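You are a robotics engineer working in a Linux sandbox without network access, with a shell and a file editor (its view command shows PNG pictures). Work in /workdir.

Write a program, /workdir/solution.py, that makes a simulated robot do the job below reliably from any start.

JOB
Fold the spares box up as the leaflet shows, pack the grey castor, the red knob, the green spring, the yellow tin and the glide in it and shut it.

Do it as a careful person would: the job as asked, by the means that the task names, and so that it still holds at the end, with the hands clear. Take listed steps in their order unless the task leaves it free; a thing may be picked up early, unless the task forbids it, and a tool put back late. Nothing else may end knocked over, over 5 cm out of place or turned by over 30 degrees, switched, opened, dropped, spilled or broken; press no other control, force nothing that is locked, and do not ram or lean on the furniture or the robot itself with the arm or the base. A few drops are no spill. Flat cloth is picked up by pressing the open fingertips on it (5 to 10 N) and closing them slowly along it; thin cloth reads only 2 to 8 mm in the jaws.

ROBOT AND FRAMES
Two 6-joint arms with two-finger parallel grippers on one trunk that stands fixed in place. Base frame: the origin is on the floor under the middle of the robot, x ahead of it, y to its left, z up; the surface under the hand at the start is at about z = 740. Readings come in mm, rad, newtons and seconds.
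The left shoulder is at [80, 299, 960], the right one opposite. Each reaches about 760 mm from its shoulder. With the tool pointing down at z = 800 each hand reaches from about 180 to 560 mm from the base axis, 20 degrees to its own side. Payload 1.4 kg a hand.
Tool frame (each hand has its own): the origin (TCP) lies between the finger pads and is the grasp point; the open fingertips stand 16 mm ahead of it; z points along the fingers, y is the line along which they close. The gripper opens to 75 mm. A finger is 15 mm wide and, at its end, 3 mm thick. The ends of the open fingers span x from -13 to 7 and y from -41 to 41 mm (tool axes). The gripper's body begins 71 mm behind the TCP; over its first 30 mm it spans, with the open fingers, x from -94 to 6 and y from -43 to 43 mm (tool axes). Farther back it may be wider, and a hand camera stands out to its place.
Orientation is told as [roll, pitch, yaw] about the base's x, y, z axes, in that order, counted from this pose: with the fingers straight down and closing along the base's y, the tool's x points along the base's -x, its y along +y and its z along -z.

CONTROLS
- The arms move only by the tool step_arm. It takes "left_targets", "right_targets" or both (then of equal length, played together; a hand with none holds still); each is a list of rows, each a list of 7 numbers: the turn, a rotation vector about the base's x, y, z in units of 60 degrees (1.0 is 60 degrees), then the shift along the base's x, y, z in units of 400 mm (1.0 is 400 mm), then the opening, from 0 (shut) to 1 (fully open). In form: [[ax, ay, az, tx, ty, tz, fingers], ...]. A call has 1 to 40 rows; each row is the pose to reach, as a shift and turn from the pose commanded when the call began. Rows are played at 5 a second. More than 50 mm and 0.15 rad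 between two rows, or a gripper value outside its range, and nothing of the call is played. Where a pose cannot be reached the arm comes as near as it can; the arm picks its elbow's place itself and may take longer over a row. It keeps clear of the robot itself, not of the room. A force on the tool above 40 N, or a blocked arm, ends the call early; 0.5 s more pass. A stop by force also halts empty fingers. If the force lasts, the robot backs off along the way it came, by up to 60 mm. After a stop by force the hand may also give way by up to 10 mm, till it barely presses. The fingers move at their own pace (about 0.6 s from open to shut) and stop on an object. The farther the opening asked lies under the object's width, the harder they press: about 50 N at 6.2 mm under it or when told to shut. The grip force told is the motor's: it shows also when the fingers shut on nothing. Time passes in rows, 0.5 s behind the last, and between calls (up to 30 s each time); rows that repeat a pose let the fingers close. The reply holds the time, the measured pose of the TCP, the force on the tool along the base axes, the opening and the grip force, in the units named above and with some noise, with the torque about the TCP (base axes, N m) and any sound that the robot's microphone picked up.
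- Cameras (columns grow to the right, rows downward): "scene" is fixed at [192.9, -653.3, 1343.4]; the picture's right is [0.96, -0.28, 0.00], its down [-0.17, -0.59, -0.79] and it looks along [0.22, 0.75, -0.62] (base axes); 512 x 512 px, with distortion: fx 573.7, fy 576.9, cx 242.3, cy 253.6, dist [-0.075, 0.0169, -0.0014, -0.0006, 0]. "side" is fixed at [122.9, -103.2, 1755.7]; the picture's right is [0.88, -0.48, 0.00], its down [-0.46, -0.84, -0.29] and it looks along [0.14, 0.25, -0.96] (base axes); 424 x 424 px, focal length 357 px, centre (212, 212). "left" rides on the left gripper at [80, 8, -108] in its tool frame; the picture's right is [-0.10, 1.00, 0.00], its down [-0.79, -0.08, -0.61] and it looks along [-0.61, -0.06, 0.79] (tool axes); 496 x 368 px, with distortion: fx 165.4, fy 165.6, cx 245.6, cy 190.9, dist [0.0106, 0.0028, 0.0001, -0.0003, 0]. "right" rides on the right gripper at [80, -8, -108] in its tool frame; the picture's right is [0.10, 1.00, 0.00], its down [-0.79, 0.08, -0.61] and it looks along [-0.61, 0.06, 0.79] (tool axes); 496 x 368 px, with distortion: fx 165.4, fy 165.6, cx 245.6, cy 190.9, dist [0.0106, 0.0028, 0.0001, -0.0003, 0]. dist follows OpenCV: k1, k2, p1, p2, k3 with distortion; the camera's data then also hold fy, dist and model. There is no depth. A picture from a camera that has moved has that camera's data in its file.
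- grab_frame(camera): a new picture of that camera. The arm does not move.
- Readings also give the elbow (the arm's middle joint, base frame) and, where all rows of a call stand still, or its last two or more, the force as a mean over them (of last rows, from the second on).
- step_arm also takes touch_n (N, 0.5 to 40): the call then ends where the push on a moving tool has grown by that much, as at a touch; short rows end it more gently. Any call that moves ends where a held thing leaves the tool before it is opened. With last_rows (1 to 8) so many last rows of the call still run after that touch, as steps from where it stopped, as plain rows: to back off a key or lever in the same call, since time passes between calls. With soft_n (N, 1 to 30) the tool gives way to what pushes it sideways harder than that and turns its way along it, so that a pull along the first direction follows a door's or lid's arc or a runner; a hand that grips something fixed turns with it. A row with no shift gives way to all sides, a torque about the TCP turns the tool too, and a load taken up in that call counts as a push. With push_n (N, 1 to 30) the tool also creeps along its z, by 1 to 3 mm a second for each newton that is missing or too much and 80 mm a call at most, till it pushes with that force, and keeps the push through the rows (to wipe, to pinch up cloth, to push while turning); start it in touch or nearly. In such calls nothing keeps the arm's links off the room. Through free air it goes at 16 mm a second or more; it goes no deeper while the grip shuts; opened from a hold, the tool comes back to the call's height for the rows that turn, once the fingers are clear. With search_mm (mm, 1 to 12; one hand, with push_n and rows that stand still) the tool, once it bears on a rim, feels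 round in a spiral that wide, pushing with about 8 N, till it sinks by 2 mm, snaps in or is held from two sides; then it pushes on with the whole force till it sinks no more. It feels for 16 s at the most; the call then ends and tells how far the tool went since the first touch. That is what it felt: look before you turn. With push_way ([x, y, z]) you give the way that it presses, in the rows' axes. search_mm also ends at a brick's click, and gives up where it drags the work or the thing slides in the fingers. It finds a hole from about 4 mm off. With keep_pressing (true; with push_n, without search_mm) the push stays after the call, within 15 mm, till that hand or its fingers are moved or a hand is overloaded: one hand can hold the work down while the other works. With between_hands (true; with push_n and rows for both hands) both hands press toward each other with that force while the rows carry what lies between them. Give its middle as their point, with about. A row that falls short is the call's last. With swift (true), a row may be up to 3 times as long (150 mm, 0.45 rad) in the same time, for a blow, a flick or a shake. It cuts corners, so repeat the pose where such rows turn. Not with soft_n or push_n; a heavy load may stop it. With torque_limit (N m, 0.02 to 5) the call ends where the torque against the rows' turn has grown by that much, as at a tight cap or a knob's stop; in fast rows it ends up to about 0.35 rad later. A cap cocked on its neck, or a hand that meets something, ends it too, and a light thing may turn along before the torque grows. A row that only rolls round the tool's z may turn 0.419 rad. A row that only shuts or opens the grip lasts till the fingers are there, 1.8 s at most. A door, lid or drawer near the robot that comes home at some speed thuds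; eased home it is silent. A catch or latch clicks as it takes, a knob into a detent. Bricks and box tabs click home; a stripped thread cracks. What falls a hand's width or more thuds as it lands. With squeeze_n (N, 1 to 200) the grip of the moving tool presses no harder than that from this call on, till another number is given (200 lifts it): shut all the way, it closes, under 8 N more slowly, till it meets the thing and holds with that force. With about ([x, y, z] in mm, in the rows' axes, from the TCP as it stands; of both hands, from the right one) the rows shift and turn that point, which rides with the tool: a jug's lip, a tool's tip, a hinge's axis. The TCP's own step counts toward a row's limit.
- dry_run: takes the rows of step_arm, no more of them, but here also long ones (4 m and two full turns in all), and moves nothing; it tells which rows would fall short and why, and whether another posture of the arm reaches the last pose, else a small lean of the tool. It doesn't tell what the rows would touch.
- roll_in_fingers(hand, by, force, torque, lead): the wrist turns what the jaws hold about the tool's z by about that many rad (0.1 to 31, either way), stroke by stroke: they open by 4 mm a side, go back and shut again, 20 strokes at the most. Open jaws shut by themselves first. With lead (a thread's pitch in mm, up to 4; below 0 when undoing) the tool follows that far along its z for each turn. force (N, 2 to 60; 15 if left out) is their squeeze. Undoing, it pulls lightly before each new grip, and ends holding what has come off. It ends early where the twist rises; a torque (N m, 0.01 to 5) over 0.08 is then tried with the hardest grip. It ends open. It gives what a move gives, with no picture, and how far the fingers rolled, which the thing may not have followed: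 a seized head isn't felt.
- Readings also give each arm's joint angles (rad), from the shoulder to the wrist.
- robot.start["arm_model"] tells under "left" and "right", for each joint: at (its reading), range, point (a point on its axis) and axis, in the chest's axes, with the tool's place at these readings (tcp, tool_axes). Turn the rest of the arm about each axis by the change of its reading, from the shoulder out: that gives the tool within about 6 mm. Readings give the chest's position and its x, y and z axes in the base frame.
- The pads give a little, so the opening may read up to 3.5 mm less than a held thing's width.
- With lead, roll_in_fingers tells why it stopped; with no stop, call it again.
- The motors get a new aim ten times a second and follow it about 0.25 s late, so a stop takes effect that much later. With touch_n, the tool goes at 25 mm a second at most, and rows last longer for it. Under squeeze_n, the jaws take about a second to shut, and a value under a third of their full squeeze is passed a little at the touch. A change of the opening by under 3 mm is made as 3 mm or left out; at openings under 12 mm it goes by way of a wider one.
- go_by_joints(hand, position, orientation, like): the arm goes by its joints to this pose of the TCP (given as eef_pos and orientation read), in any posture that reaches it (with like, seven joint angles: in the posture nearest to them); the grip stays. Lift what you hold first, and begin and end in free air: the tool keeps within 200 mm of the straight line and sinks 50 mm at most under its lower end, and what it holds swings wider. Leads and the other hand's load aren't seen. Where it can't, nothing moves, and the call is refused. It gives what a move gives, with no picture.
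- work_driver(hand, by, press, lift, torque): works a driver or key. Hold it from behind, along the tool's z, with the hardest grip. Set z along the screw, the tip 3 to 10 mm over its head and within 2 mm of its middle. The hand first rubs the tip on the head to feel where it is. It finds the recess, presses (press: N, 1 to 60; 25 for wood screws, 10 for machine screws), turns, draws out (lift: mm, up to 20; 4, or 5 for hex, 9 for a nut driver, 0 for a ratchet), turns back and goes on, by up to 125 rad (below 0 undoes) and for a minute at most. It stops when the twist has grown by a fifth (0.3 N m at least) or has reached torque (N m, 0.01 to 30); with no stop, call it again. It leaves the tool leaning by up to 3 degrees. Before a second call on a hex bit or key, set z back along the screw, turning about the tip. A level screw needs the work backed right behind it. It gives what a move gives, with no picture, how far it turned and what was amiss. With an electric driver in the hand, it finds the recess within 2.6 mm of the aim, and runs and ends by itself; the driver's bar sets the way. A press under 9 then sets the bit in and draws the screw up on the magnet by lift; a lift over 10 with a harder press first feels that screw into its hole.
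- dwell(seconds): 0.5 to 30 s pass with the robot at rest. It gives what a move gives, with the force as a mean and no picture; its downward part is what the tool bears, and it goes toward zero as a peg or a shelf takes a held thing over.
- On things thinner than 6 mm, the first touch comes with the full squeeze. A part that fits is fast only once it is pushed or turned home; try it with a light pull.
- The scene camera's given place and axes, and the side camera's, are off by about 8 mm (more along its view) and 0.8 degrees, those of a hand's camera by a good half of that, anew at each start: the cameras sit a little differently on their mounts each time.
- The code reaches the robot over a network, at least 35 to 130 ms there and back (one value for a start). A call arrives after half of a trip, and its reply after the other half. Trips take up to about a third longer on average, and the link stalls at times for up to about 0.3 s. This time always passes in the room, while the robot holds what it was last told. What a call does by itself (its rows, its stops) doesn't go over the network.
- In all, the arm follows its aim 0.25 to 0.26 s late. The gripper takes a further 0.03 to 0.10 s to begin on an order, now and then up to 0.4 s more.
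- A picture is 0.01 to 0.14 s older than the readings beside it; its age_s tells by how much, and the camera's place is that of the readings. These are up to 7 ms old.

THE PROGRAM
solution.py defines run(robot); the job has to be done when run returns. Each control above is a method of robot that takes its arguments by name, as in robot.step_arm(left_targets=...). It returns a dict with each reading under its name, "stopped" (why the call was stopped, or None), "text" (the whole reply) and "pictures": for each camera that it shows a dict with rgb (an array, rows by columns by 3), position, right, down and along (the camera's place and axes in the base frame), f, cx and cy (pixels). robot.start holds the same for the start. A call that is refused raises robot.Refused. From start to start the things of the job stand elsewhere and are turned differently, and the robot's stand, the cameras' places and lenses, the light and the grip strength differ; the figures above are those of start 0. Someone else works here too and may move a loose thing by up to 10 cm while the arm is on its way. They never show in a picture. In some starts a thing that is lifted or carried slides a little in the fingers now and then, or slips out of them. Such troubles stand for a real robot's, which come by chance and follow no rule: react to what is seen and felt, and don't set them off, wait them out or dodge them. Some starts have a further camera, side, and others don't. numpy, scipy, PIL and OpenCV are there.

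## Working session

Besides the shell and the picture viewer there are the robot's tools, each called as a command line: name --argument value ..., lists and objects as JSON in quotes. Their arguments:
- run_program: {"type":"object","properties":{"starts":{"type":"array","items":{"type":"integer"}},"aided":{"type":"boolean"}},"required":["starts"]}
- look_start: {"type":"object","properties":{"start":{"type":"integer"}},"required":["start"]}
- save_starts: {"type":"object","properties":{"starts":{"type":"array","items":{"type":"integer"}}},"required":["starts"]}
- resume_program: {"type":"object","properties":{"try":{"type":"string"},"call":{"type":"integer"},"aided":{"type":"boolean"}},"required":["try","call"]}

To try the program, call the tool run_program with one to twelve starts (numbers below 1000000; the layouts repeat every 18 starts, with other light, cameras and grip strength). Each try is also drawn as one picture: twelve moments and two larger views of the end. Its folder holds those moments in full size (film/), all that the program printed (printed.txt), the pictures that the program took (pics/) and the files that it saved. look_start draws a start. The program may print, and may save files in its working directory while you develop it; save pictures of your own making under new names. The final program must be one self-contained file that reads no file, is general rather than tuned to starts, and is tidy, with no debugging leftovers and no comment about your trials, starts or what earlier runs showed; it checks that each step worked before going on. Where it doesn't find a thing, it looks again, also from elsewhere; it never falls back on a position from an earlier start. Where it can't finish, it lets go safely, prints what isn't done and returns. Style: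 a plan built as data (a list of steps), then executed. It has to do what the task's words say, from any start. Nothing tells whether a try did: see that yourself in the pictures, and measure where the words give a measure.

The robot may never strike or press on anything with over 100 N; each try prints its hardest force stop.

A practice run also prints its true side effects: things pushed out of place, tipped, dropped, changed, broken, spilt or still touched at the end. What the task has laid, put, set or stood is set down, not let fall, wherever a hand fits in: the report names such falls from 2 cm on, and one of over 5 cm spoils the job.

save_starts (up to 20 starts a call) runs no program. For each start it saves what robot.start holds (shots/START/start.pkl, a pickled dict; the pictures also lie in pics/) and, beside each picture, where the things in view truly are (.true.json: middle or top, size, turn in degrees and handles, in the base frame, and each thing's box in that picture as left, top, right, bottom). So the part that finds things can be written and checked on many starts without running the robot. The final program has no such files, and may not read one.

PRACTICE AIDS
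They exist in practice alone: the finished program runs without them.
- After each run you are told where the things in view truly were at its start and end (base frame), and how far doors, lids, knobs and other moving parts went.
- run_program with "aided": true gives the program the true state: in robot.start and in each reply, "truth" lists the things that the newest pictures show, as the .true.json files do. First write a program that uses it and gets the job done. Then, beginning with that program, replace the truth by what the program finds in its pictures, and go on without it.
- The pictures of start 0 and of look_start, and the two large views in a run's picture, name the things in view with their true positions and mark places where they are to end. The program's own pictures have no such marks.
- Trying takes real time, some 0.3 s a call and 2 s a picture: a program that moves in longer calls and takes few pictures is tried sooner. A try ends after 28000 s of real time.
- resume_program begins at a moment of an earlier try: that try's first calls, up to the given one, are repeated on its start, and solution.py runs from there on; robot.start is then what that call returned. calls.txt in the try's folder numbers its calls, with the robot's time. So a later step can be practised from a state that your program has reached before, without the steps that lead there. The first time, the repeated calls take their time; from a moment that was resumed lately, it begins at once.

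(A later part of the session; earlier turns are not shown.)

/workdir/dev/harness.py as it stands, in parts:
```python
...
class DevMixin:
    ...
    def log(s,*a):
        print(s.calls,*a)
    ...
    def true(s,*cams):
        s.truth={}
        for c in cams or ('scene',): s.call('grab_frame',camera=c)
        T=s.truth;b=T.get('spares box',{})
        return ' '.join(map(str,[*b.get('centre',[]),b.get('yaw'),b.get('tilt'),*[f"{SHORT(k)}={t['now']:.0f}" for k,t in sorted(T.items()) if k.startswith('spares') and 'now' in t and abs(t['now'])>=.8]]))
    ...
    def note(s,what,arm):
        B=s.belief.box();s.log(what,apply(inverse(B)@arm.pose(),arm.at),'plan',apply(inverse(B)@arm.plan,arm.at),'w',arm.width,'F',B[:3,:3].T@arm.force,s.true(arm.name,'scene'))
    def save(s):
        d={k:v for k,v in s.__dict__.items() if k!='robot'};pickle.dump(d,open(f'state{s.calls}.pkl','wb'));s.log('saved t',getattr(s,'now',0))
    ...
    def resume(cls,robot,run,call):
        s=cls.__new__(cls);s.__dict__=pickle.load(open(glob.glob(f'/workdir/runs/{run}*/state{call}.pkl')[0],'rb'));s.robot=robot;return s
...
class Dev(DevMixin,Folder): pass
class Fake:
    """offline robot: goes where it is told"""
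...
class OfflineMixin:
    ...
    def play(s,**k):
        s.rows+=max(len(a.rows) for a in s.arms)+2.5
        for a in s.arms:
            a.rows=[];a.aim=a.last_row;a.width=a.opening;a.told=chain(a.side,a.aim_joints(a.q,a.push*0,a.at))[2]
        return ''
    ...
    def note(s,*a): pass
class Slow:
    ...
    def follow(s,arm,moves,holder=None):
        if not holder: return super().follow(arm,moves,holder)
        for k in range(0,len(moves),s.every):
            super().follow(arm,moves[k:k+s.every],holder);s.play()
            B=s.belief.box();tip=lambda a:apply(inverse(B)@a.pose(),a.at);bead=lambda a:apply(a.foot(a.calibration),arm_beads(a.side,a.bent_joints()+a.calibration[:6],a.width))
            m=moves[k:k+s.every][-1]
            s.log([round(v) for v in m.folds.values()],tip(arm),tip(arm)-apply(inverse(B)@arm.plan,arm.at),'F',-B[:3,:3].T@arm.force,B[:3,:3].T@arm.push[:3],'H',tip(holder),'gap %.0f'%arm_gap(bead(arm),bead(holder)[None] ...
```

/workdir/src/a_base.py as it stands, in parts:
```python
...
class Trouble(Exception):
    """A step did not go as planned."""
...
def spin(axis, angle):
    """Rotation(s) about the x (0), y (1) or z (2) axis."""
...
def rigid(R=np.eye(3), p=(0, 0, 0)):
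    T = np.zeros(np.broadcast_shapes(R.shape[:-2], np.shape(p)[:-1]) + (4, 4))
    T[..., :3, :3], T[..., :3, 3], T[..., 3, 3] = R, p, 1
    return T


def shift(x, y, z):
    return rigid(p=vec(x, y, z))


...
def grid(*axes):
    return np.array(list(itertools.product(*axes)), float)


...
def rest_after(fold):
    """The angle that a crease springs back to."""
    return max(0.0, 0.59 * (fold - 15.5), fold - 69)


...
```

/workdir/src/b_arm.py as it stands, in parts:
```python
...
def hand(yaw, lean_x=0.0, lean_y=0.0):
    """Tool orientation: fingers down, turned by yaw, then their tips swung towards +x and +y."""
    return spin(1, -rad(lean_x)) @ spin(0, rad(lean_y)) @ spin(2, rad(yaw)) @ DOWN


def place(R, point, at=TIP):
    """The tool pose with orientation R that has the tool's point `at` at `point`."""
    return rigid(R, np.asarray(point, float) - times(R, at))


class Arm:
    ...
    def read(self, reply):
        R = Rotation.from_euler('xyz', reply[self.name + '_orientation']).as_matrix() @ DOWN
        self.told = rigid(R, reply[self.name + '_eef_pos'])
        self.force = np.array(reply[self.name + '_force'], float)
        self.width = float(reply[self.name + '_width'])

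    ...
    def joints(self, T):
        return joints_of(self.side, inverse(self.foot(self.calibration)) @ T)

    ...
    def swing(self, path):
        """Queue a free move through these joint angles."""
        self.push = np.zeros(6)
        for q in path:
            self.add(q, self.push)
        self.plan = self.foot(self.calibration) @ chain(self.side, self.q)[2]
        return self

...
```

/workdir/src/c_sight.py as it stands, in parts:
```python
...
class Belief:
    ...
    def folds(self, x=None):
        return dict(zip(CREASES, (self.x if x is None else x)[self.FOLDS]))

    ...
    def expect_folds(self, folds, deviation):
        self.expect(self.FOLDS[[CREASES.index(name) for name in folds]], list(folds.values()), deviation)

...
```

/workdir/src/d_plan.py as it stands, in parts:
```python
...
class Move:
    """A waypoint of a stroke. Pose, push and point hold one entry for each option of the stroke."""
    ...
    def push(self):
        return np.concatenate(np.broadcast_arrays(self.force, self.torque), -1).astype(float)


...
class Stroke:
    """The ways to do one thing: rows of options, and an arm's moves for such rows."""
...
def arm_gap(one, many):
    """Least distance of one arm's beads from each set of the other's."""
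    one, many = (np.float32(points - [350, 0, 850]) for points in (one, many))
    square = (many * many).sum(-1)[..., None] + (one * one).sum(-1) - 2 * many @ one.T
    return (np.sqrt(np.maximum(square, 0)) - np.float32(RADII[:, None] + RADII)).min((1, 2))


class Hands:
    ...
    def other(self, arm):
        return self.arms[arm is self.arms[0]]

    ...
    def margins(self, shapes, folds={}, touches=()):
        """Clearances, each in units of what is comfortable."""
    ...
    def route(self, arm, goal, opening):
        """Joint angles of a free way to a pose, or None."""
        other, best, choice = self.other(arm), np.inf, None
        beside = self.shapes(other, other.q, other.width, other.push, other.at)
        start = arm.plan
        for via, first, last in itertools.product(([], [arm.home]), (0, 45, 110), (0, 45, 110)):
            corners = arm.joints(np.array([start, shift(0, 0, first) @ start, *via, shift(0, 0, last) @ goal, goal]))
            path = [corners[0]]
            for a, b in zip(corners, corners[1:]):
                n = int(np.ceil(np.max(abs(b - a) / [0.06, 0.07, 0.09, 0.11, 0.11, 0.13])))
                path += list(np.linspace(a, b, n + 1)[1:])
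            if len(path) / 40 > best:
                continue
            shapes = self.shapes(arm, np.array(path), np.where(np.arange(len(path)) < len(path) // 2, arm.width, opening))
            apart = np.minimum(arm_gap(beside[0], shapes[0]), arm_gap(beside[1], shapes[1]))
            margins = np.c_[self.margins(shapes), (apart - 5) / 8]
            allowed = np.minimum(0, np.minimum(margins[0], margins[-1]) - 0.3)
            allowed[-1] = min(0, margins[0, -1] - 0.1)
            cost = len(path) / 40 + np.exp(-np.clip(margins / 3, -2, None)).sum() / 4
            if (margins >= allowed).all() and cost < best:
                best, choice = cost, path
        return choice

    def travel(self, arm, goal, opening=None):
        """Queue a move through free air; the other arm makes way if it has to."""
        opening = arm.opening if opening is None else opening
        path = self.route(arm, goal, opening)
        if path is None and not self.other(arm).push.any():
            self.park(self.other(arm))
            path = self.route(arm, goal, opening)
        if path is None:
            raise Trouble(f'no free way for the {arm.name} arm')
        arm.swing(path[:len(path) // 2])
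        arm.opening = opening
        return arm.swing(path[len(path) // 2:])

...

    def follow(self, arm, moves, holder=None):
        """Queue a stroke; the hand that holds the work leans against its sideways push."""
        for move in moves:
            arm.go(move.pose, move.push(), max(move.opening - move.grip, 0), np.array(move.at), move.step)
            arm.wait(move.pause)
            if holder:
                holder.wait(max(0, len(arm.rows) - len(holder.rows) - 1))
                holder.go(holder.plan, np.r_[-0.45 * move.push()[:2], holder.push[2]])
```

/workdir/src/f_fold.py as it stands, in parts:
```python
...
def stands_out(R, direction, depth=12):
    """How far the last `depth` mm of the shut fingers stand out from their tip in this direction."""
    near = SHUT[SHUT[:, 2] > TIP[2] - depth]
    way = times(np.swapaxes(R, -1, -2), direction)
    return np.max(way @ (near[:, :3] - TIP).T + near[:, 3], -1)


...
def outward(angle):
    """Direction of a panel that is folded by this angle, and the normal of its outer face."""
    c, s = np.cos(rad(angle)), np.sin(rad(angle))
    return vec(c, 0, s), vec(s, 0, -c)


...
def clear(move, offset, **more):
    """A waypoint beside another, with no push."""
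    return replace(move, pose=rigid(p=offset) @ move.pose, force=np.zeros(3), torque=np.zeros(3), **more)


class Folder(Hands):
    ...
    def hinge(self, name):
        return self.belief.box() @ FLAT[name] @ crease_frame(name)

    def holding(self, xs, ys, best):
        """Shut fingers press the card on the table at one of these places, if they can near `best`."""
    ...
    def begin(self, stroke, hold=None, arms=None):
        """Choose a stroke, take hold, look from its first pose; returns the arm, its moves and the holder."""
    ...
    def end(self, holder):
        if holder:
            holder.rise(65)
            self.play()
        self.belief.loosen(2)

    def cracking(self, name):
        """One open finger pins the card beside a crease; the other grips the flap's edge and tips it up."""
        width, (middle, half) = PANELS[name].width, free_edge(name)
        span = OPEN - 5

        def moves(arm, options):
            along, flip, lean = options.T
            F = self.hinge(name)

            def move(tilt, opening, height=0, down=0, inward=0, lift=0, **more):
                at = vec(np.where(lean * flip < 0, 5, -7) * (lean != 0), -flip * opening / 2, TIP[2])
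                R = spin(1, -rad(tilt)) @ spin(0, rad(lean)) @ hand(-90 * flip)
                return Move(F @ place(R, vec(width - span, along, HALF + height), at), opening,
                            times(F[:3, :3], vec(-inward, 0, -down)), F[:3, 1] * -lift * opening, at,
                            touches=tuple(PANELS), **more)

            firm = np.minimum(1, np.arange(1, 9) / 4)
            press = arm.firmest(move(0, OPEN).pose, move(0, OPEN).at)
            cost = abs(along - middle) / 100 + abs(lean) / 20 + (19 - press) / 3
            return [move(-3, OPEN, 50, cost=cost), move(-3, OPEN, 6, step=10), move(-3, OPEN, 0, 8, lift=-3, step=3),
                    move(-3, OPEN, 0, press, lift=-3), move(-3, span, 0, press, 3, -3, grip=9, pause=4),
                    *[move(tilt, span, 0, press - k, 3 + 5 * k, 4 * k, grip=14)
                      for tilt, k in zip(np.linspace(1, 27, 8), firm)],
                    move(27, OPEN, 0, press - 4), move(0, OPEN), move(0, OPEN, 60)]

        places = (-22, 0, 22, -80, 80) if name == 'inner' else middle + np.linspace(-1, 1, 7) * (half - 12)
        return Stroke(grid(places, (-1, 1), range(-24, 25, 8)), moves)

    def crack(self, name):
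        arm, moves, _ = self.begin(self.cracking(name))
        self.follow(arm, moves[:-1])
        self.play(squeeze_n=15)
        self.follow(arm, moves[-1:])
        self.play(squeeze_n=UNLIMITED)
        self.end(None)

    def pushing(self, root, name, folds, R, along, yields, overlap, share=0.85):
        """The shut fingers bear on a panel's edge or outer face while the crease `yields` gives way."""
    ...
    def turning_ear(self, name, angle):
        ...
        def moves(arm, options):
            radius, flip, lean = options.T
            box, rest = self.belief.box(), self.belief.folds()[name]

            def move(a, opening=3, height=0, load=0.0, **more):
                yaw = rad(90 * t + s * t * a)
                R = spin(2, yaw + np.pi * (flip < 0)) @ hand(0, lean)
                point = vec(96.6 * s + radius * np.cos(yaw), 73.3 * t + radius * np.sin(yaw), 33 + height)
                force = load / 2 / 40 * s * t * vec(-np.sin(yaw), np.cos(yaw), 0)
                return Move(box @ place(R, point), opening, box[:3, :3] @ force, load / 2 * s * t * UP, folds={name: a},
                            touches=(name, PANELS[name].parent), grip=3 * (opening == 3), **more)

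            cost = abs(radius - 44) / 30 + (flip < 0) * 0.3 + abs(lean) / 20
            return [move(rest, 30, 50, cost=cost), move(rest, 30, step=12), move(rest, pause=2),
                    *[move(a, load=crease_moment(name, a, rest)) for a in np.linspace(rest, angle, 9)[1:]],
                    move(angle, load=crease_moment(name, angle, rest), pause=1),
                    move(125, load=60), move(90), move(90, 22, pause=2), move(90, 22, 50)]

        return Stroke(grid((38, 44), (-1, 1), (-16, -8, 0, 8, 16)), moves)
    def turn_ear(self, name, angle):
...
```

View /workdir/start0/pics/000_scene.png

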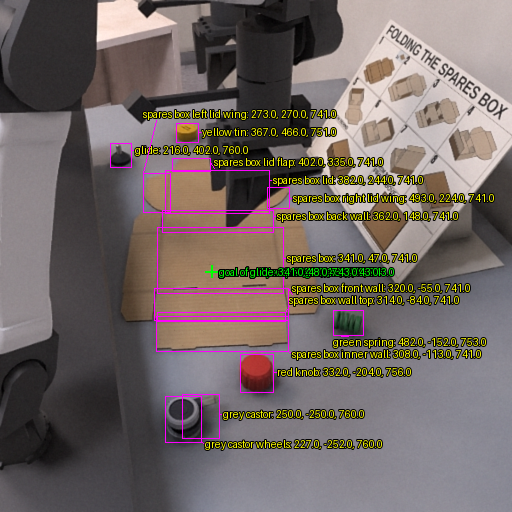

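View /workdir/tmp/leaf.png

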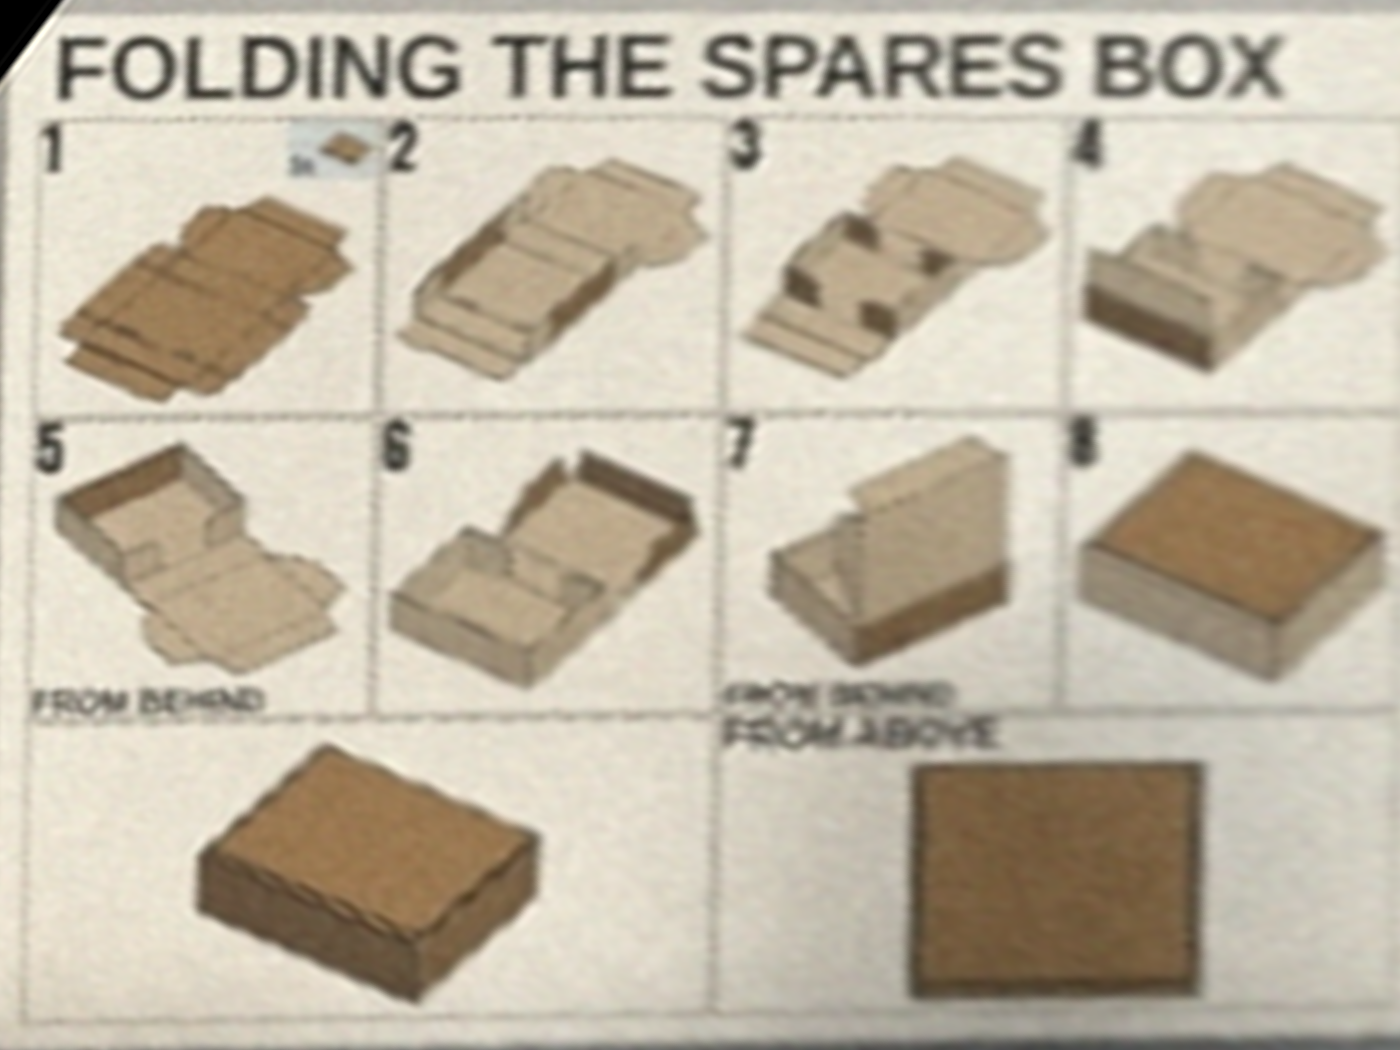

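```bash
cd /workdir && python -c "
import json
for t in json.load(open('shots/0/pics/000_scene.true.json')): print(t)
" | cut -c1-420; tail -30 runs/032_start4/printed.txt | cut -c1-220
```

```text
time_s
things
89 choose 1.3 ('right', array([  0., -60.,   0.,  20.]), array([-25.,   0., -90.,  20.,   0.])) 1.5s
97 over 139 [-5.8 -0.2 -8.2] [75.7 -0.3 24.6] plan [73.6 -0.  33.6] w 0.0 F [ 8.6 -0.3  6.4] 381.0 -39.0 741.0 2.0 0 Lbe=-42 Lfe=-42 Lside=92 Rbe=-18 Rfe=-18 Rside=142
100 over 146 [ -5.8  -0.2 -16.8] [71.8 -0.8 22.1] plan [64.9 -0.  24.7] w 0.0 F [ 5.  -3.2 18.5] 381.0 -39.0 741.0 2.0 0 Lbe=-42 Lfe=-42 Lside=92 Rbe=-28 Rfe=-28 Rside=147
103 over 147 [ -4.1  -0.2 -17.5] [71.3 -0.7 21.7] plan [62.7 -0.  21.4] w 0.0 F [ 4.5 -3.3 18.7] 381.0 -38.0 741.0 2.0 0 Lbe=-42 Lfe=-42 Lside=92 Rbe=-32 Rfe=-32 Rside=148
106 over 148 [ -4.6  -0.2 -19.7] [70.8 -0.7 21.2] plan [62.7 -0.  21.4] w 0.0 F [ 2.2 -4.  21.5] 381.0 -38.0 741.0 2.0 0 Lbe=-42 Lfe=-42 Lside=92 Rbe=-41 Rfe=-42 Rside=150
109 over 148 [ -5.1  -0.2 -21.9] [70.7 -0.3 21. ] plan [62.7 -0.  21.4] w 0.0 F [ 6.7 -4.  23.4] 381.0 -38.0 741.0 2.0 0 Lbe=-42 Lfe=-42 Lside=92 Rbe=-47 Rfe=-43 Rside=152
112 over 152 [ -5.7  -0.2 -24.1] [69.7 -0.3 19.4] plan [62.7 -0.  21.4] w 0.0 F [ 7.8 -2.7 25.8] 381.0 -38.0 741.0 2.0 0 Lbe=-42 Lfe=-42 Lside=92 Rbe=-48 Rfe=-43 Rside=152
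117 folded 381.0 -38.0 741.0 2.0 0 Lbe=-42 Lfe=-42 Lside=92 Rbe=-23 Rfe=-21 Rside=89
117 saved t 150.4
117 choose 1.29 ('right', array([44., -1.,  0.]), array([  0.,  40.,  45.,   0., -28.])) 0.7s
126 turned [ 76.  -38.3  31.5] plan [ 81.6 -32.   33. ] w 2.6 F [-0.  -3.2  0.2] 381.0 -39.0 741.0 2.0 0 Lbe=-42 Lside=92 Rbe=-23 Rfe=150 Rside=90
131 ear 381.0 -39.0 741.0 2.0 0 Lbe=-42 Lside=92 Rbe=-23 Rfe=82 Rside=90
131 saved t 189.7
131 choose 1.31 ('left', array([44., -1.,  0.]), array([  0., -40., -45.,   0.,  28.])) 0.9s
139 turned [80.9 31.9 30.7] plan [81.6 32.  33. ] w 2.4 F [-1.6  2.8 -1.2] 385.0 -36.0 742.0 1.0 1 Lfe=-42 Lside=92 Rbe=155 Rfe=83 Rside=92
144 ear 386.0 -35.0 742.0 1.0 0 Lfe=-42 Lside=92 Rbe=85 Rfe=82 Rside=90
144 saved t 220.8
144 choose inf None 0.0s
no room for the hands
144 choose 3.49 ('right', array([44.,  1.,  8.]), array([ 50., 165.,  90., -20., -28.])) 0.6s
153 turned [-81.7  29.4  32.1] plan [-81.6  32.   33. ] w 2.0 F [3.6 2.3 0.3] 386.0 -35.0 742.0 1.0 1 Lbe=161 Lfe=-42 Lside=90 Rbe=85
158 ear 386.0 -35.0 742.0 1.0 0 Lbe=86 Lside=89 Rbe=85 Rside=90
158 saved t 256.6
```

```bash
cd /workdir && python -c "
import json
for t in json.load(open('shots/0/pics/000_scene.true.json'))['things']: print({k:v for k,v in t.items() if k!='box'})
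" | cut -c1-330
```

```text
{'name': 'spares box', 'centre': [341.0, 47.0, 741.0], 'size': [193.0, 153.0, 3.0], 'yaw': -12.0, 'tilt': 0, 'foot_top_z': [740.0, 743.0]}
{'name': 'grey castor', 'centre': [250.0, -250.0, 760.0], 'size': [46.0, 16.0, 53.0], 'yaw': -85.0, 'tilt': 90, 'foot_top_z': [752.0, 768.0]}
{'name': 'spares box inside', 'top': [341.0, 48.0, 743.0], 'size': [166.0, 116.0], 'yaw': -12.0}
{'name': 'red knob', 'centre': [332.0, -204.0, 756.0], 'size': [43.0, 43.0, 32.0], 'yaw': -166.0, 'tilt': 0, 'foot_top_z': [740.0, 772.0]}
{'name': 'green spring', 'centre': [482.0, -152.0, 753.0], 'size': [28.0, 27.0, 36.0], 'yaw': -127.0, 'tilt': 90, 'foot_top_z': [740.0, 767.0]}
{'name': 'yellow tin', 'centre': [367.0, 466.0, 751.0], 'size': [47.0, 47.0, 22.0], 'yaw': -59.0, 'tilt': 0, 'foot_top_z': [740.0, 762.0]}
{'name': 'glide', 'centre': [216.0, 402.0, 760.0], 'size': [42.0, 42.0, 40.0], 'yaw': -35.0, 'tilt': 0, 'foot_top_z': [740.0, 780.0]}
{'name': 'spares box lid', 'centre': [382.0, 244.0, 741.0], 'moves': 'turns', 'axis': [0.98, -0.21, 0.0], 'pivot': [368.0, 173.0, 741.0], 'now': 0.0, 'shut_open': [90.0, 0.0]}
{'name': 'spares box lid flap', 'centre': [402.0, 335.0, 741.0], 'handles': [[405.0, 350.0, 741.0]], 'moves': 'turns', 'axis': [0.98, -0.21, 0.0], 'pivot': [397.0, 313.0, 741.0], 'now': 0.0, 'shut_open': [90.0, 0.0]}
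{'name': 'spares box inner wall', 'centre': [308.0, -113.0, 741.0], 'handles': [[304.0, -130.0, 741.0]], 'moves': 'turns', 'axis': [-0.98, 0.21, 0.0], 'pivot': [313.0, -87.0, 741.0], 'now': -0.0, 'shut_open': [90.0, 0.0]}
{'name': 'spares box left lid wing', 'centre': [273.0, 270.0, 741.0], 'handles': [[259.0, 285.0, 741.0]], 'moves': 'turns', 'axis': [0.21, 0.98, 0.0], 'pivot': [292.0, 262.0, 741.0], 'now': 0.0, 'shut_open': [90.0, 0.0]}
{'name': 'spares box wall top', 'centre': [314.0, -84.0, 741.0], 'moves': 'turns', 'axis': [-0.98, 0.21, 0.0], 'pivot': [314.0, -80.0, 741.0], 'now': -0.0, 'shut_open': [90.0, 0.0]}
{'name': 'spares box front wall', 'centre': [320.0, -55.0, 741.0], 'moves': 'turns', 'axis': [-0.98, 0.21, 0.0], 'pivot': [325.0, -28.0, 741.0], 'now': -0.0, 'shut_open': [90.0, 0.0]}
{'name': 'spares box right lid wing', 'centre': [493.0, 224.0, 741.0], 'handles': [[512.0, 233.0, 741.0]], 'moves': 'turns', 'axis': [-0.21, -0.98, 0.0], 'pivot': [472.0, 225.0, 741.0], 'now': 0.0, 'shut_open': [90.0, 0.0]}
{'name': 'spares box back wall', 'centre': [362.0, 148.0, 741.0], 'moves': 'turns', 'axis': [0.98, -0.21, 0.0], 'pivot': [357.0, 121.0, 741.0], 'now': -0.0, 'shut_open': [90.0, 0.0]}
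{'name': 'grey castor wheels', 'centre': [227.0, -252.0, 760.0], 'moves': 'turns', 'axis': [0.0, 0.0, 1.0], 'pivot': [227.0, -252.0, 760.0], 'now': -0.0, 'shut_open': [0.0, 360.0]}
```

```bash
cd /workdir && python - <<'E'
import re
p='src/f_fold.py';s=open(p).read()
s=s.replace("""                    move(125, load=60), move(90), move(90, 22, pause=2), move(90, 22, 50)]
""","""                    move((angle + back) / 2, load=60), move(back), move(back, 22, pause=2), move(back, 22, 50)]
""").replace("box, rest = self.belief.box(), self.belief.folds()[name]\n","box, rest, back = self.belief.box(), self.belief.folds()[name], rest_after(angle)\n")
s=s.replace("""        span = OPEN - 5

        def moves""","""        span, most = OPEN - 5, 47 if name == 'inner' else 27

        def moves""")
s=s.replace("firm = np.minimum(1, np.arange(1, 9) / 4)\n","tilts = np.linspace(1, most, int(most / 3.3))\n            firm = np.minimum(1, np.arange(1, len(tilts) + 1) / 4)\n")
s=s.replace("zip(np.linspace(1, 27, 8), firm)","zip(tilts, firm)").replace("move(27, OPEN, 0, press - 4)","move(most, OPEN, 0, press - 4)")
s=s.replace("places = (-22, 0, 22, -80, 80) if name == 'inner'","places = (-24, -12, 0, 12, 24) if name == 'inner'")
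s+='''
    def rolling_front(self):
        """One finger raises the front and rolls the inner wall over; then both squeeze the double wall home."""
        chain_, span = ('front', 'top', 'inner'), 52
        touches = (*chain_, 'left tab', 'right tab', 'left front ear', 'right front ear')

        def moves(arm, options):
            along, flip, lean = options.T
            F, R = self.hinge('front'), spin(0, rad(lean)) @ hand(90 * flip)
            _, top, inner = rest = [self.belief.folds()[name] for name in chain_]

            def lift(angles, yields):
                move = self.pushing('front', 'inner', dict(zip(chain_, angles)), R, along, yields, 14)
                return replace(move, pose=rigid(p=F[:3, 0] * span / 2) @ move.pose, opening=span, touches=touches,
                               at=vec(0, flip * span / 2, TIP[2]), step=16)

            def squeeze(angle, down, height=0, opening=None, **more):
                way, normal = outward(180 + angle)
                x, _, z = vec(-7.1, 0, 53) + 38 * way + HALF * normal
                opening = 3 - x if opening is None else opening
                pose = place(R, vec(x + min(opening, 3 - x) / 2, along, z + height + stands_out(R, -UP, 4)))
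                return Move(F @ pose, opening, -down * UP, folds=dict(zip(chain_, (90, 90, angle))), touches=touches,
                            step=12, **more)

            first, away = lift(rest, 'front'), F[:3, 0]
            cost = abs(along) / 100 + abs(lean) / 25
            return [clear(first, 12 * away + 70 * UP, cost=cost), clear(first, 12 * away + 8 * UP, step=20),
                    clear(first, 12 * away, step=4), replace(first, step=4),
                    *[lift((a, top + 7, inner + 6), 'front') for a in np.linspace(rest[0] + 6, 90, 7)],
                    *[lift((90, max(a, top + 7), max(b, inner + 6)), 'top')
                      for a, b in ((30, 15), (40, 22), (50, 32), (60, 42))],
                    *[squeeze(a, 11 * np.cos(rad(a)) + 2, pause=1) for a in range(25, 86, 10)],
                    squeeze(90, 6, opening=10, grip=10, pause=4),
                    squeeze(90, 0, opening=30, pause=2), squeeze(90, 0, 70, opening=30)]

        return Stroke(grid((-20, 0, 20), (-1, 1), range(-24, 25, 8)), moves)

    def roll_front(self):
        hold = self.holding((-50, -25, 0, 25, 50), (15, 35, 55), lambda work: (0, 0))
        arm, moves, holder = self.begin(self.rolling_front(), hold)
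        self.follow(arm, moves[:-2], holder)
        self.play()
        self.note('rolled', arm)
        self.follow(arm, moves[-2:], holder)
        self.play()
        self.end(holder)
        self.belief.expect_folds({'front': 90, 'top': 90, 'inner': 90}, 2)
'''
open(p,'w').write(s)
E
cat > tmp/off2.py <<'E'
import sys; sys.path.insert(0,'/workdir/dev')
from harness import *
class O(OfflineMixin,Dev): pass
J=O(Fake());J.belief.x[:3]=[float(sys.argv[1]),float(sys.argv[2]),rad(float(sys.argv[3]))]
J.belief.expect_folds({'left side':90,'right side':90,'left front ear':-42,'right front ear':-22},1)
J.crack('inner');J.belief.expect_folds({'top':8,'inner':6},1)
for a in (70,160): J.turn_ear('left front ear',a)
J.belief.expect_folds({n:85 for n in CREASES if 'ear' in n},1)
J.roll_front()
E
python tmp/off2.py 381 -38 2
```

```text
0 choose 0.2 ('right', array([-12.,  -1.,   0.]), None) 0.1s
0 choose 2.44 ('right', array([ 44.,  -1., -16.]), array([  0.,   0.,   0.,   0., -28.])) 1.6s
0 choose 1.28 ('right', array([44.,  1.,  0.]), array([  0.,  40.,   0.,   0., -28.])) 0.7s
0 choose 0.93 ('right', array([0., 1., 0.]), array([  0.,  15.,   0.,   0., -28.])) 0.8s
```

```bash
cd /workdir && cat > solution.py <<'E'
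import sys; sys.path.insert(0,'/workdir/dev')
from harness import *
def run(robot):
    J=Dev.resume(robot,'032',117);J.belief.expect_folds({'right front ear':-21,'right back ear':-23,'left front ear':-42,'left back ear':-42},3)
    J.crack('inner');J.log('cracked',J.true('left','right','scene'));J.belief.expect_folds({'top':8,'inner':6},4);J.save()
    for n,a in (('right front ear',162),('right back ear',162),('left front ear',70),('left front ear',162),('left back ear',162)):
        try: J.turn_ear(n,a)
        except Trouble as e: print(e);continue
        J.log('ear',J.true('left','right','scene'))
    J.save()
E
```

```text
(no output)
```

resume_program --try "032_start4" --call 117 --aided true

```text
start 4: the program crashed; ended at 151 s after 0 calls; force stops 0; side effects: none; picture: runs/033_start4/film.png
truly, at the start (base frame, mm): spares box middle [380.0, -38.0, 741.0], turned 2.0 degrees; grey castor middle [300.0, -300.0, 760.0], turned -85.0 degrees; spares box inside top [380.0, -37.0, 743.0], turned 2.0 degrees; red knob middle [263.0, -222.0, 756.0], turned -17.0 degrees; green spring middle [606.0, -134.0, 753.0], turned 162.0 degrees; yellow tin middle [490.0, 369.0, 751.0], turned 37.0 degrees; glide middle [667.0, 225.0, 760.0], turned 63.0 degrees; spares box wall top middle [386.0, -171.0, 741.0], turned to -0.0 degrees (shut 90.0, open 0.0); spares box front wall middle [384.0, -142.0, 741.0], turned to -0.0 degrees (shut 90.0, open 0.0); spares box inner wall middle [387.0, -201.0, 741.0], turned to -0.0 degrees (shut 90.0, open 0.0); spares box left front ear middle [262.0, -146.0, 741.0], turned to -0.0 degrees (shut 90.0, open 0.0); grey castor wheels middle [277.0, -302.0, 760.0], turned to -0.0 degrees (shut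 0.0, open 360.0); spares box right front ear middle [507.0, -136.0, 741.0], turned to -0.0 degrees (shut 90.0, open 0.0); spares box left side middle [257.0, -43.0, 741.0], turned to 0.0 degrees (shut 90.0, open 0.0); spares box left lid wing middle [260.0, 162.0, 741.0], turned to 0.0 degrees (shut 90.0, open 0.0); spares box lid middle [373.0, 163.0, 741.0], turned to 0.0 degrees (shut 90.0, open 0.0)
truly, at the end (base frame, mm): spares box middle [381.0, -38.0, 741.0], turned 2.0 degrees; grey castor middle [300.0, -300.0, 760.0], turned -85.0 degrees; spares box inside top [381.0, -37.0, 743.0], turned 2.0 degrees; red knob middle [263.0, -222.0, 756.0], turned -17.0 degrees; green spring middle [606.0, -134.0, 753.0], turned 162.0 degrees; yellow tin middle [490.0, 369.0, 751.0], turned 37.0 degrees; glide middle [667.0, 225.0, 760.0], turned 63.0 degrees; spares box right side middle [478.0, -35.0, 768.0], turned to 89.1 degrees (shut 90.0, open 0.0); spares box left side middle [285.0, -42.0, 768.0], turned to 92.2 degrees (shut 90.0, open 0.0); spares box right front ear middle [492.0, -135.0, 768.0], turned to -21.3 degrees (shut 90.0, open 0.0); spares box right back ear middle [485.0, 66.0, 768.0], turned to -23.2 degrees (shut 90.0, open 0.0); spares box back wall middle [377.0, 65.0, 742.0], turned to 0.1 degrees (shut 90.0, open 0.0); spares box front wall middle [385.0, -142.0, 742.0], turned to 0.0 degrees (shut 90.0, open 0.0); spares box left back ear middle [262.0, 52.0, 769.0], turned to -41.6 degrees (shut 90.0, open 0.0); spares box left front ear middle [270.0, -138.0, 769.0], turned to -41.7 degrees (shut 90.0, open 0.0); spares box wall top middle [386.0, -171.0, 742.0], turned to -0.0 degrees (shut 90.0, open 0.0)
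truly, parts that move: spares box wall top turns from 90 (shut) to 0 (open) degrees: -0 at the start, -0 to -0 on the way, -0 at the end; spares box front wall turns from 90 (shut) to 0 (open) degrees: -0 at the start, -0 to -0 on the way, 0 at the end; spares box inner wall turns from 90 (shut) to 0 (open) degrees: -0 at the start, -0 to -0 on the way, -0 at the end; spares box left front ear turns from 90 (shut) to 0 (open) degrees: -0 at the start, -41.7 to -0 on the way, -41.7 at the end; grey castor wheels turns from 0 (shut) to 360 (open) degrees: -0 at the start, -0 to -0 on the way, -0 at the end; spares box right front ear turns from 90 (shut) to 0 (open) degrees: -0 at the start, -43.2 to -0 on the way, -21.3 at the end; spares box left side turns from 90 (shut) to 0 (open) degrees: 0 at the start, 0 to 92.2 on the way, 92.2 at the end; spares box left lid wing turns from 90 (shut) to 0 (open) degrees: 0 at the start, 0 to 0 on the way, 0 at the end
117 choose 0.21 ('right', array([-12.,  -1.,   0.]), None) 0.1s
Traceback (most recent call last):
  File "solution.py", line 5, in run
    J.crack('inner');J.log('cracked',J.true('left','right','scene'));J.belief.expect_folds({'top':8,'inner':6},4);J.save()
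    ~~~~~~~^^^^^^^^^
  File "/workdir/src/f_fold.py", line 116, in crack
    arm, moves, _ = self.begin(self.cracking(name))
                    ~~~~~~~~~~^^^^^^^^^^^^^^^^^^^^^
  File "/workdir/src/f_fold.py", line 73, in begin
    self.park(self.other(arm))
    ~~~~~~~~~^^^^^^^^^^^^^^^^^
  File "/workdir/src/d_plan.py", line 214, in park
    raise Trouble(f'no free way for the {arm.name} arm')
a_base.Trouble: no free way for the left arm
```

```bash
cd /workdir && cat > tmp/dbg.py <<'E'
import sys; sys.path.insert(0,'/workdir/dev')
from harness import *
J=Dev.resume(Fake(),'032',117)
arm=J.arms[0];other=J.arms[1];goal=arm.home;opening=0
print(arm.plan[:3,3],other.plan[:3,3],arm.q,other.q)
beside = J.shapes(other, other.q, other.width, other.push, other.at)
for via, first, last in itertools.product(([],), (0, 45, 110), (0,110)):
    start=arm.plan
    corners = arm.joints(np.array([start, shift(0, 0, first) @ start, *via, shift(0, 0, last) @ goal, goal]))
    path = [corners[0]]
    for a, b in zip(corners, corners[1:]):
        n = int(np.ceil(np.max(abs(b - a) / [0.06, 0.07, 0.09, 0.11, 0.11, 0.13])))
        path += list(np.linspace(a, b, n + 1)[1:])
    shapes = J.shapes(arm, np.array(path), np.zeros(len(path)))
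    apart = np.minimum(arm_gap(beside[0], shapes[0]), arm_gap(beside[1], shapes[1]))
    m = np.c_[J.margins(shapes), (apart - 5) / 8]
    print(first,last,m[0],m.min(0),m.argmin(0))
E
python tmp/dbg.py
```

```text
[353.  -37.9 823.7] [504.8 -37.3 839.7] [ 1.   0.8  1.4  0.8  1.9 -0.5] [0.4 1.1 0.9 1.1 1.2 1.4]
0 0 [ 12.6  10.7 192.   28.   19.5   2.4] [  5.7  10.7 192.   28.   19.5  -0.4] [19  0  0  0  0  5]
0 110 [ 12.6  10.7 192.   28.   19.5   2.4] [ -1.7  10.7 192.   28.   19.5  -1.6] [19  0  0  0  0  5]
45 0 [ 12.6  10.7 192.   28.   19.5   2.4] [  5.7  10.7 192.   28.   19.5  -1.8] [21  0  0  0  0  2]
45 110 [ 12.6  10.7 192.   28.   19.5   2.4] [ -1.7  10.7 192.   28.   19.5  -1.8] [21  0  0  0  0  2]
110 0 [ 12.6  10.7 192.   28.   19.5   2.4] [  5.7  10.7 192.   28.   19.5  -3.8] [23  0  0  0  0  3]
110 110 [ 12.6  10.7 192.   28.   19.5   2.4] [ -1.7  10.7 192.   28.   19.5  -3.8] [23  0  0  0  0  3]
```

```bash
cd /workdir && python - <<'E'
p='src/d_plan.py';s=open(p).read()
s=s.replace("""        start = arm.plan
        for via, first, last in itertools.product(([], [arm.home]), (0, 45, 110), (0, 45, 110)):
            corners = arm.joints(np.array([start, shift(0, 0, first) @ start, *via, shift(0, 0, last) @ goal, goal]))
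""","""        detours = [shift(0, y * arm.side, z) for y, z in ((0, 0), (0, 45), (0, 110), (80, 30))]
        for via, first, last in itertools.product(([], [arm.home]), detours, detours):
            corners = arm.joints(np.array([arm.plan, first @ arm.plan, *via, last @ goal, goal]))
""")
a=s.index("    def travel(");b=s.index("    def follow(")
s=s[:a]+'''    def travel(self, arm, goal, opening=None, ask=True):
        """Queue a move through free air; the other arm makes way if it has to."""
        opening, other = arm.opening if opening is None else opening, self.other(arm)
        path = self.route(arm, goal, opening)
        if path is None and ask and not other.push.any():
            self.travel(other, other.home, ask=False)
            self.play()
            path = self.route(arm, goal, opening)
        if path is None:
            raise Trouble(f'no free way for the {arm.name} arm')
        arm.swing(path[:len(path) // 2])
        arm.opening = opening
        return arm.swing(path[len(path) // 2:])

    def park(self, arm):
        if gap(arm.plan, arm.home)[0] > 25:
            self.travel(arm, arm.home)
            self.play()

'''+s[b:]
open(p,'w').write(s)
E
```

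```text
(no output)
```

resume_program --try "032_start4" --call 117 --aided true

```text
start 4: the program ran to its end; ended at 243 s after 31 calls; force stops 2, the hardest at 45 N; side effects: spares pack right back ear is still touched; spares pack right side is still touched; picture: runs/034_start4/film.png
truly, at the start (base frame, mm): spares box middle [380.0, -38.0, 741.0], turned 2.0 degrees; grey castor middle [300.0, -300.0, 760.0], turned -85.0 degrees; spares box inside top [380.0, -37.0, 743.0], turned 2.0 degrees; red knob middle [263.0, -222.0, 756.0], turned -17.0 degrees; green spring middle [606.0, -134.0, 753.0], turned 162.0 degrees; yellow tin middle [490.0, 369.0, 751.0], turned 37.0 degrees; glide middle [667.0, 225.0, 760.0], turned 63.0 degrees; spares box wall top middle [386.0, -171.0, 741.0], turned to -0.0 degrees (shut 90.0, open 0.0); spares box front wall middle [384.0, -142.0, 741.0], turned to -0.0 degrees (shut 90.0, open 0.0); spares box inner wall middle [387.0, -201.0, 741.0], turned to -0.0 degrees (shut 90.0, open 0.0); spares box left front ear middle [262.0, -146.0, 741.0], turned to -0.0 degrees (shut 90.0, open 0.0); grey castor wheels middle [277.0, -302.0, 760.0], turned to -0.0 degrees (shut 0.0, open 360.0); spares box right front ear middle [507.0, -136.0, 741.0], turned to -0.0 degrees (shut 90.0, open 0.0); spares box left side middle [257.0, -43.0, 741.0], turned to 0.0 degrees (shut 90.0, open 0.0); spares box left lid wing middle [260.0, 162.0, 741.0], turned to 0.0 degrees (shut 90.0, open 0.0); spares box lid middle [373.0, 163.0, 741.0], turned to 0.0 degrees (shut 90.0, open 0.0)
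truly, at the end (base frame, mm): spares box middle [375.0, 26.0, 743.0], turned 50.0 degrees; grey castor middle [300.0, -300.0, 760.0], turned -85.0 degrees; spares box inside top [374.0, 27.0, 744.0], turned 50.0 degrees; red knob middle [263.0, -222.0, 756.0], turned -17.0 degrees; green spring middle [606.0, -134.0, 753.0], turned 162.0 degrees; yellow tin middle [490.0, 369.0, 751.0], turned 37.0 degrees; glide middle [667.0, 225.0, 760.0], turned 63.0 degrees; spares box right back ear middle [401.0, 135.0, 773.0], turned to 143.0 degrees (shut 90.0, open 0.0); spares box right side middle [448.0, 113.0, 762.0], turned to 50.5 degrees (shut 90.0, open 0.0); spares box right front ear middle [492.0, 48.0, 781.0], turned to 84.6 degrees (shut 90.0, open 0.0); spares box back wall middle [296.0, 92.0, 743.0], turned to 0.5 degrees (shut 90.0, open 0.0); spares box left side middle [311.0, -52.0, 770.0], turned to 78.4 degrees (shut 90.0, open 0.0); spares box right lid wing middle [290.0, 243.0, 742.0], turned to 0.6 degrees (shut 90.0, open 0.0); spares box front wall middle [455.0, -40.0, 743.0], turned to -0.1 degrees (shut 90.0, open 0.0); spares box left back ear middle [225.0, -2.0, 767.0], turned to -32.6 degrees (shut 90.0, open 0.0); spares box lid middle [221.0, 154.0, 743.0], turned to -0.3 degrees (shut 90.0, open 0.0)
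truly, parts that move: spares box wall top turns from 90 (shut) to 0 (open) degrees: -0 at the start, -0 to 7.7 on the way, 6.5 at the end; spares box front wall turns from 90 (shut) to 0 (open) degrees: -0 at the start, -4.3 to 1 on the way, -0.1 at the end; spares box inner wall turns from 90 (shut) to 0 (open) degrees: -0 at the start, -0 to 0.6 on the way, 0.2 at the end; spares box left front ear turns from 90 (shut) to 0 (open) degrees: -0 at the start, -55.7 to -0 on the way, -45.6 at the end; grey castor wheels turns from 0 (shut) to 360 (open) degrees: -0 at the start, -0 to -0 on the way, -0 at the end; spares box right front ear turns from 90 (shut) to 0 (open) degrees: -0 at the start, -21.3 to 155.1 on the way, 84.6 at the end; spares box left side turns from 90 (shut) to 0 (open) degrees: 0 at the start, 0 to 92.2 on the way, 78.4 at the end; spares box left lid wing turns from 90 (shut) to 0 (open) degrees: 0 at the start, 0 to 0 on the way, 0 at the end
117 choose 0.21 ('right', array([-12.,  -1.,   0.]), None) 0.1s
125 cracked 381.0 -32.0 742.0 2.0 0 Lfe=-42 Lside=92 Rfe=-21 Rside=89 wall top=8
125 saved t 170.0
125 choose 1.35 ('right', array([44., -1.,  0.]), array([  0.,  40.,  45.,   0., -28.])) 0.8s
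133 turned [ 78.7 -34.   32.2] plan [ 83.  -31.5  33. ] w 2.4 F [ 3.2 -0.5  0.2] 381.0 -33.0 741.0 2.0 0 Lbe=-41 Lside=92 Rbe=-23 Rfe=155 Rside=90 wall top=8
138 ear 381.0 -33.0 741.0 2.0 0 Lbe=-41 Lside=92 Rbe=-23 Rfe=85 Rside=90 wall top=8
138 choose 1.3 ('left', array([44., -1.,  0.]), array([  0., -40., -45.,   0.,  28.])) 0.9s
143 !! stopped in row 26 (right hand): the force on the tool passed its limit at 40 N (the readings are from after the stop); the commanded pose is now the measured one ['stopped in row 26 (right hand): the force on the tool passed its limit at 40 N (the readings are from after the stop); the commanded pose is now the measured one']
a move was cut short: stopped in row 26 (right hand): the force on the tool passed its limit at 40 N (the readings are from after the stop); the commanded pose is now the measured one
143 choose 2.97 ('right', array([ 38.,  -1., -16.]), array([  0.,  40.,   0.,   0., -28.])) 1.4s
145 !! stopped in row 11 (left hand): the force on the tool passed its limit at 45 N (the readings are from after the stop); the commanded pose is now the measured one ['stopped in row 11 (left hand): the force on the tool passed its limit at 45 N (the readings are from after the stop); the commanded pose is now the measured one']
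a move was cut short: stopped in row 11 (left hand): the force on the tool passed its limit at 45 N (the readings are from after the stop); the commanded pose is now the measured one
145 choose inf None 0.0s
no room for the hands
145 choose 3.84 ('right', array([44.,  1.,  8.]), array([ 50., 165.,  90., -20., -28.])) 0.7s
148 !! None ['right hand out of reach, approached as far as the arm can: row 24 (row 24: joint 4 at its end (1 is at the shoulder); short by 4.0 mm and 0.087 rad)']
a move was cut short: out of reach
148 saved t 243.4
```

View /workdir/runs/034_start4/film.png

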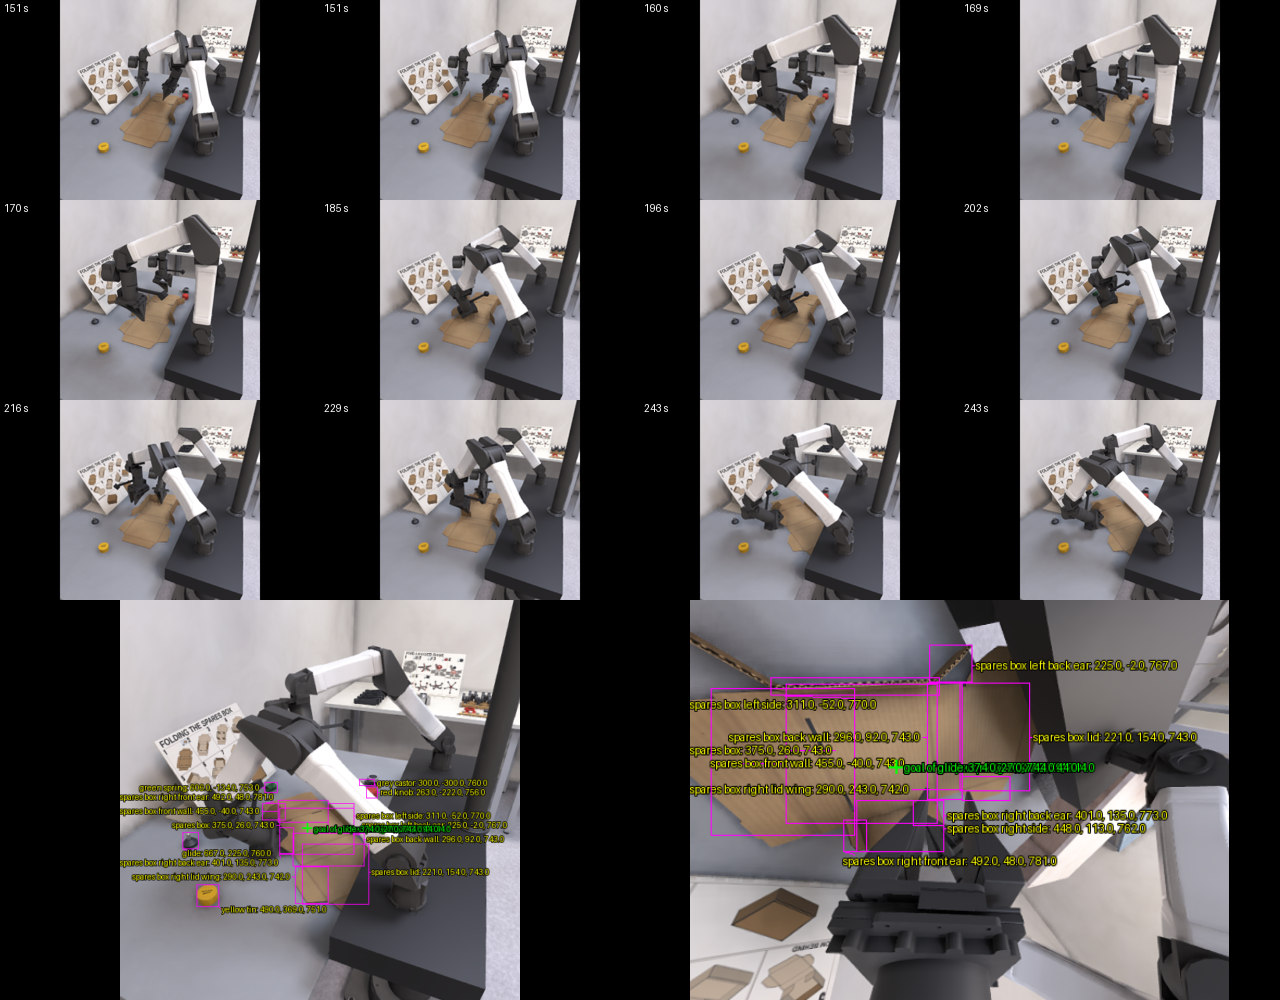

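```bash
cd /workdir && sed -n 118,150p runs/034_start4/calls.txt | cut -c1-150; ls runs/034_start4
```

```text
118 156.3 s step_arm
119 159.8 s step_arm
120 160.0 s grab_frame
121 168.8 s step_arm
122 170.0 s step_arm
123 170.2 s grab_frame
124 170.3 s grab_frame
125 170.4 s grab_frame
126 174.5 s step_arm
127 177.3 s step_arm
128 184.5 s step_arm
129 184.7 s grab_frame
130 194.0 s step_arm
131 195.2 s step_arm
132 195.4 s grab_frame
133 195.5 s grab_frame
134 199.8 s step_arm
135 202.1 s step_arm
136 202.2 s grab_frame
137 202.3 s grab_frame
138 202.5 s grab_frame
139 206.3 s step_arm
140 209.1 s step_arm
141 215.9 s step_arm
142 216.1 s grab_frame
143 222.6 s step_arm
144 226.5 s step_arm
145 229.3 s step_arm
146 234.9 s step_arm
147 237.8 s step_arm
148 243.4 s step_arm
calls.txt
film
film.png
pics
printed.txt
solution.py
state125.pkl
state148.pkl
v120.jpg
v129.jpg
v142.jpg
```

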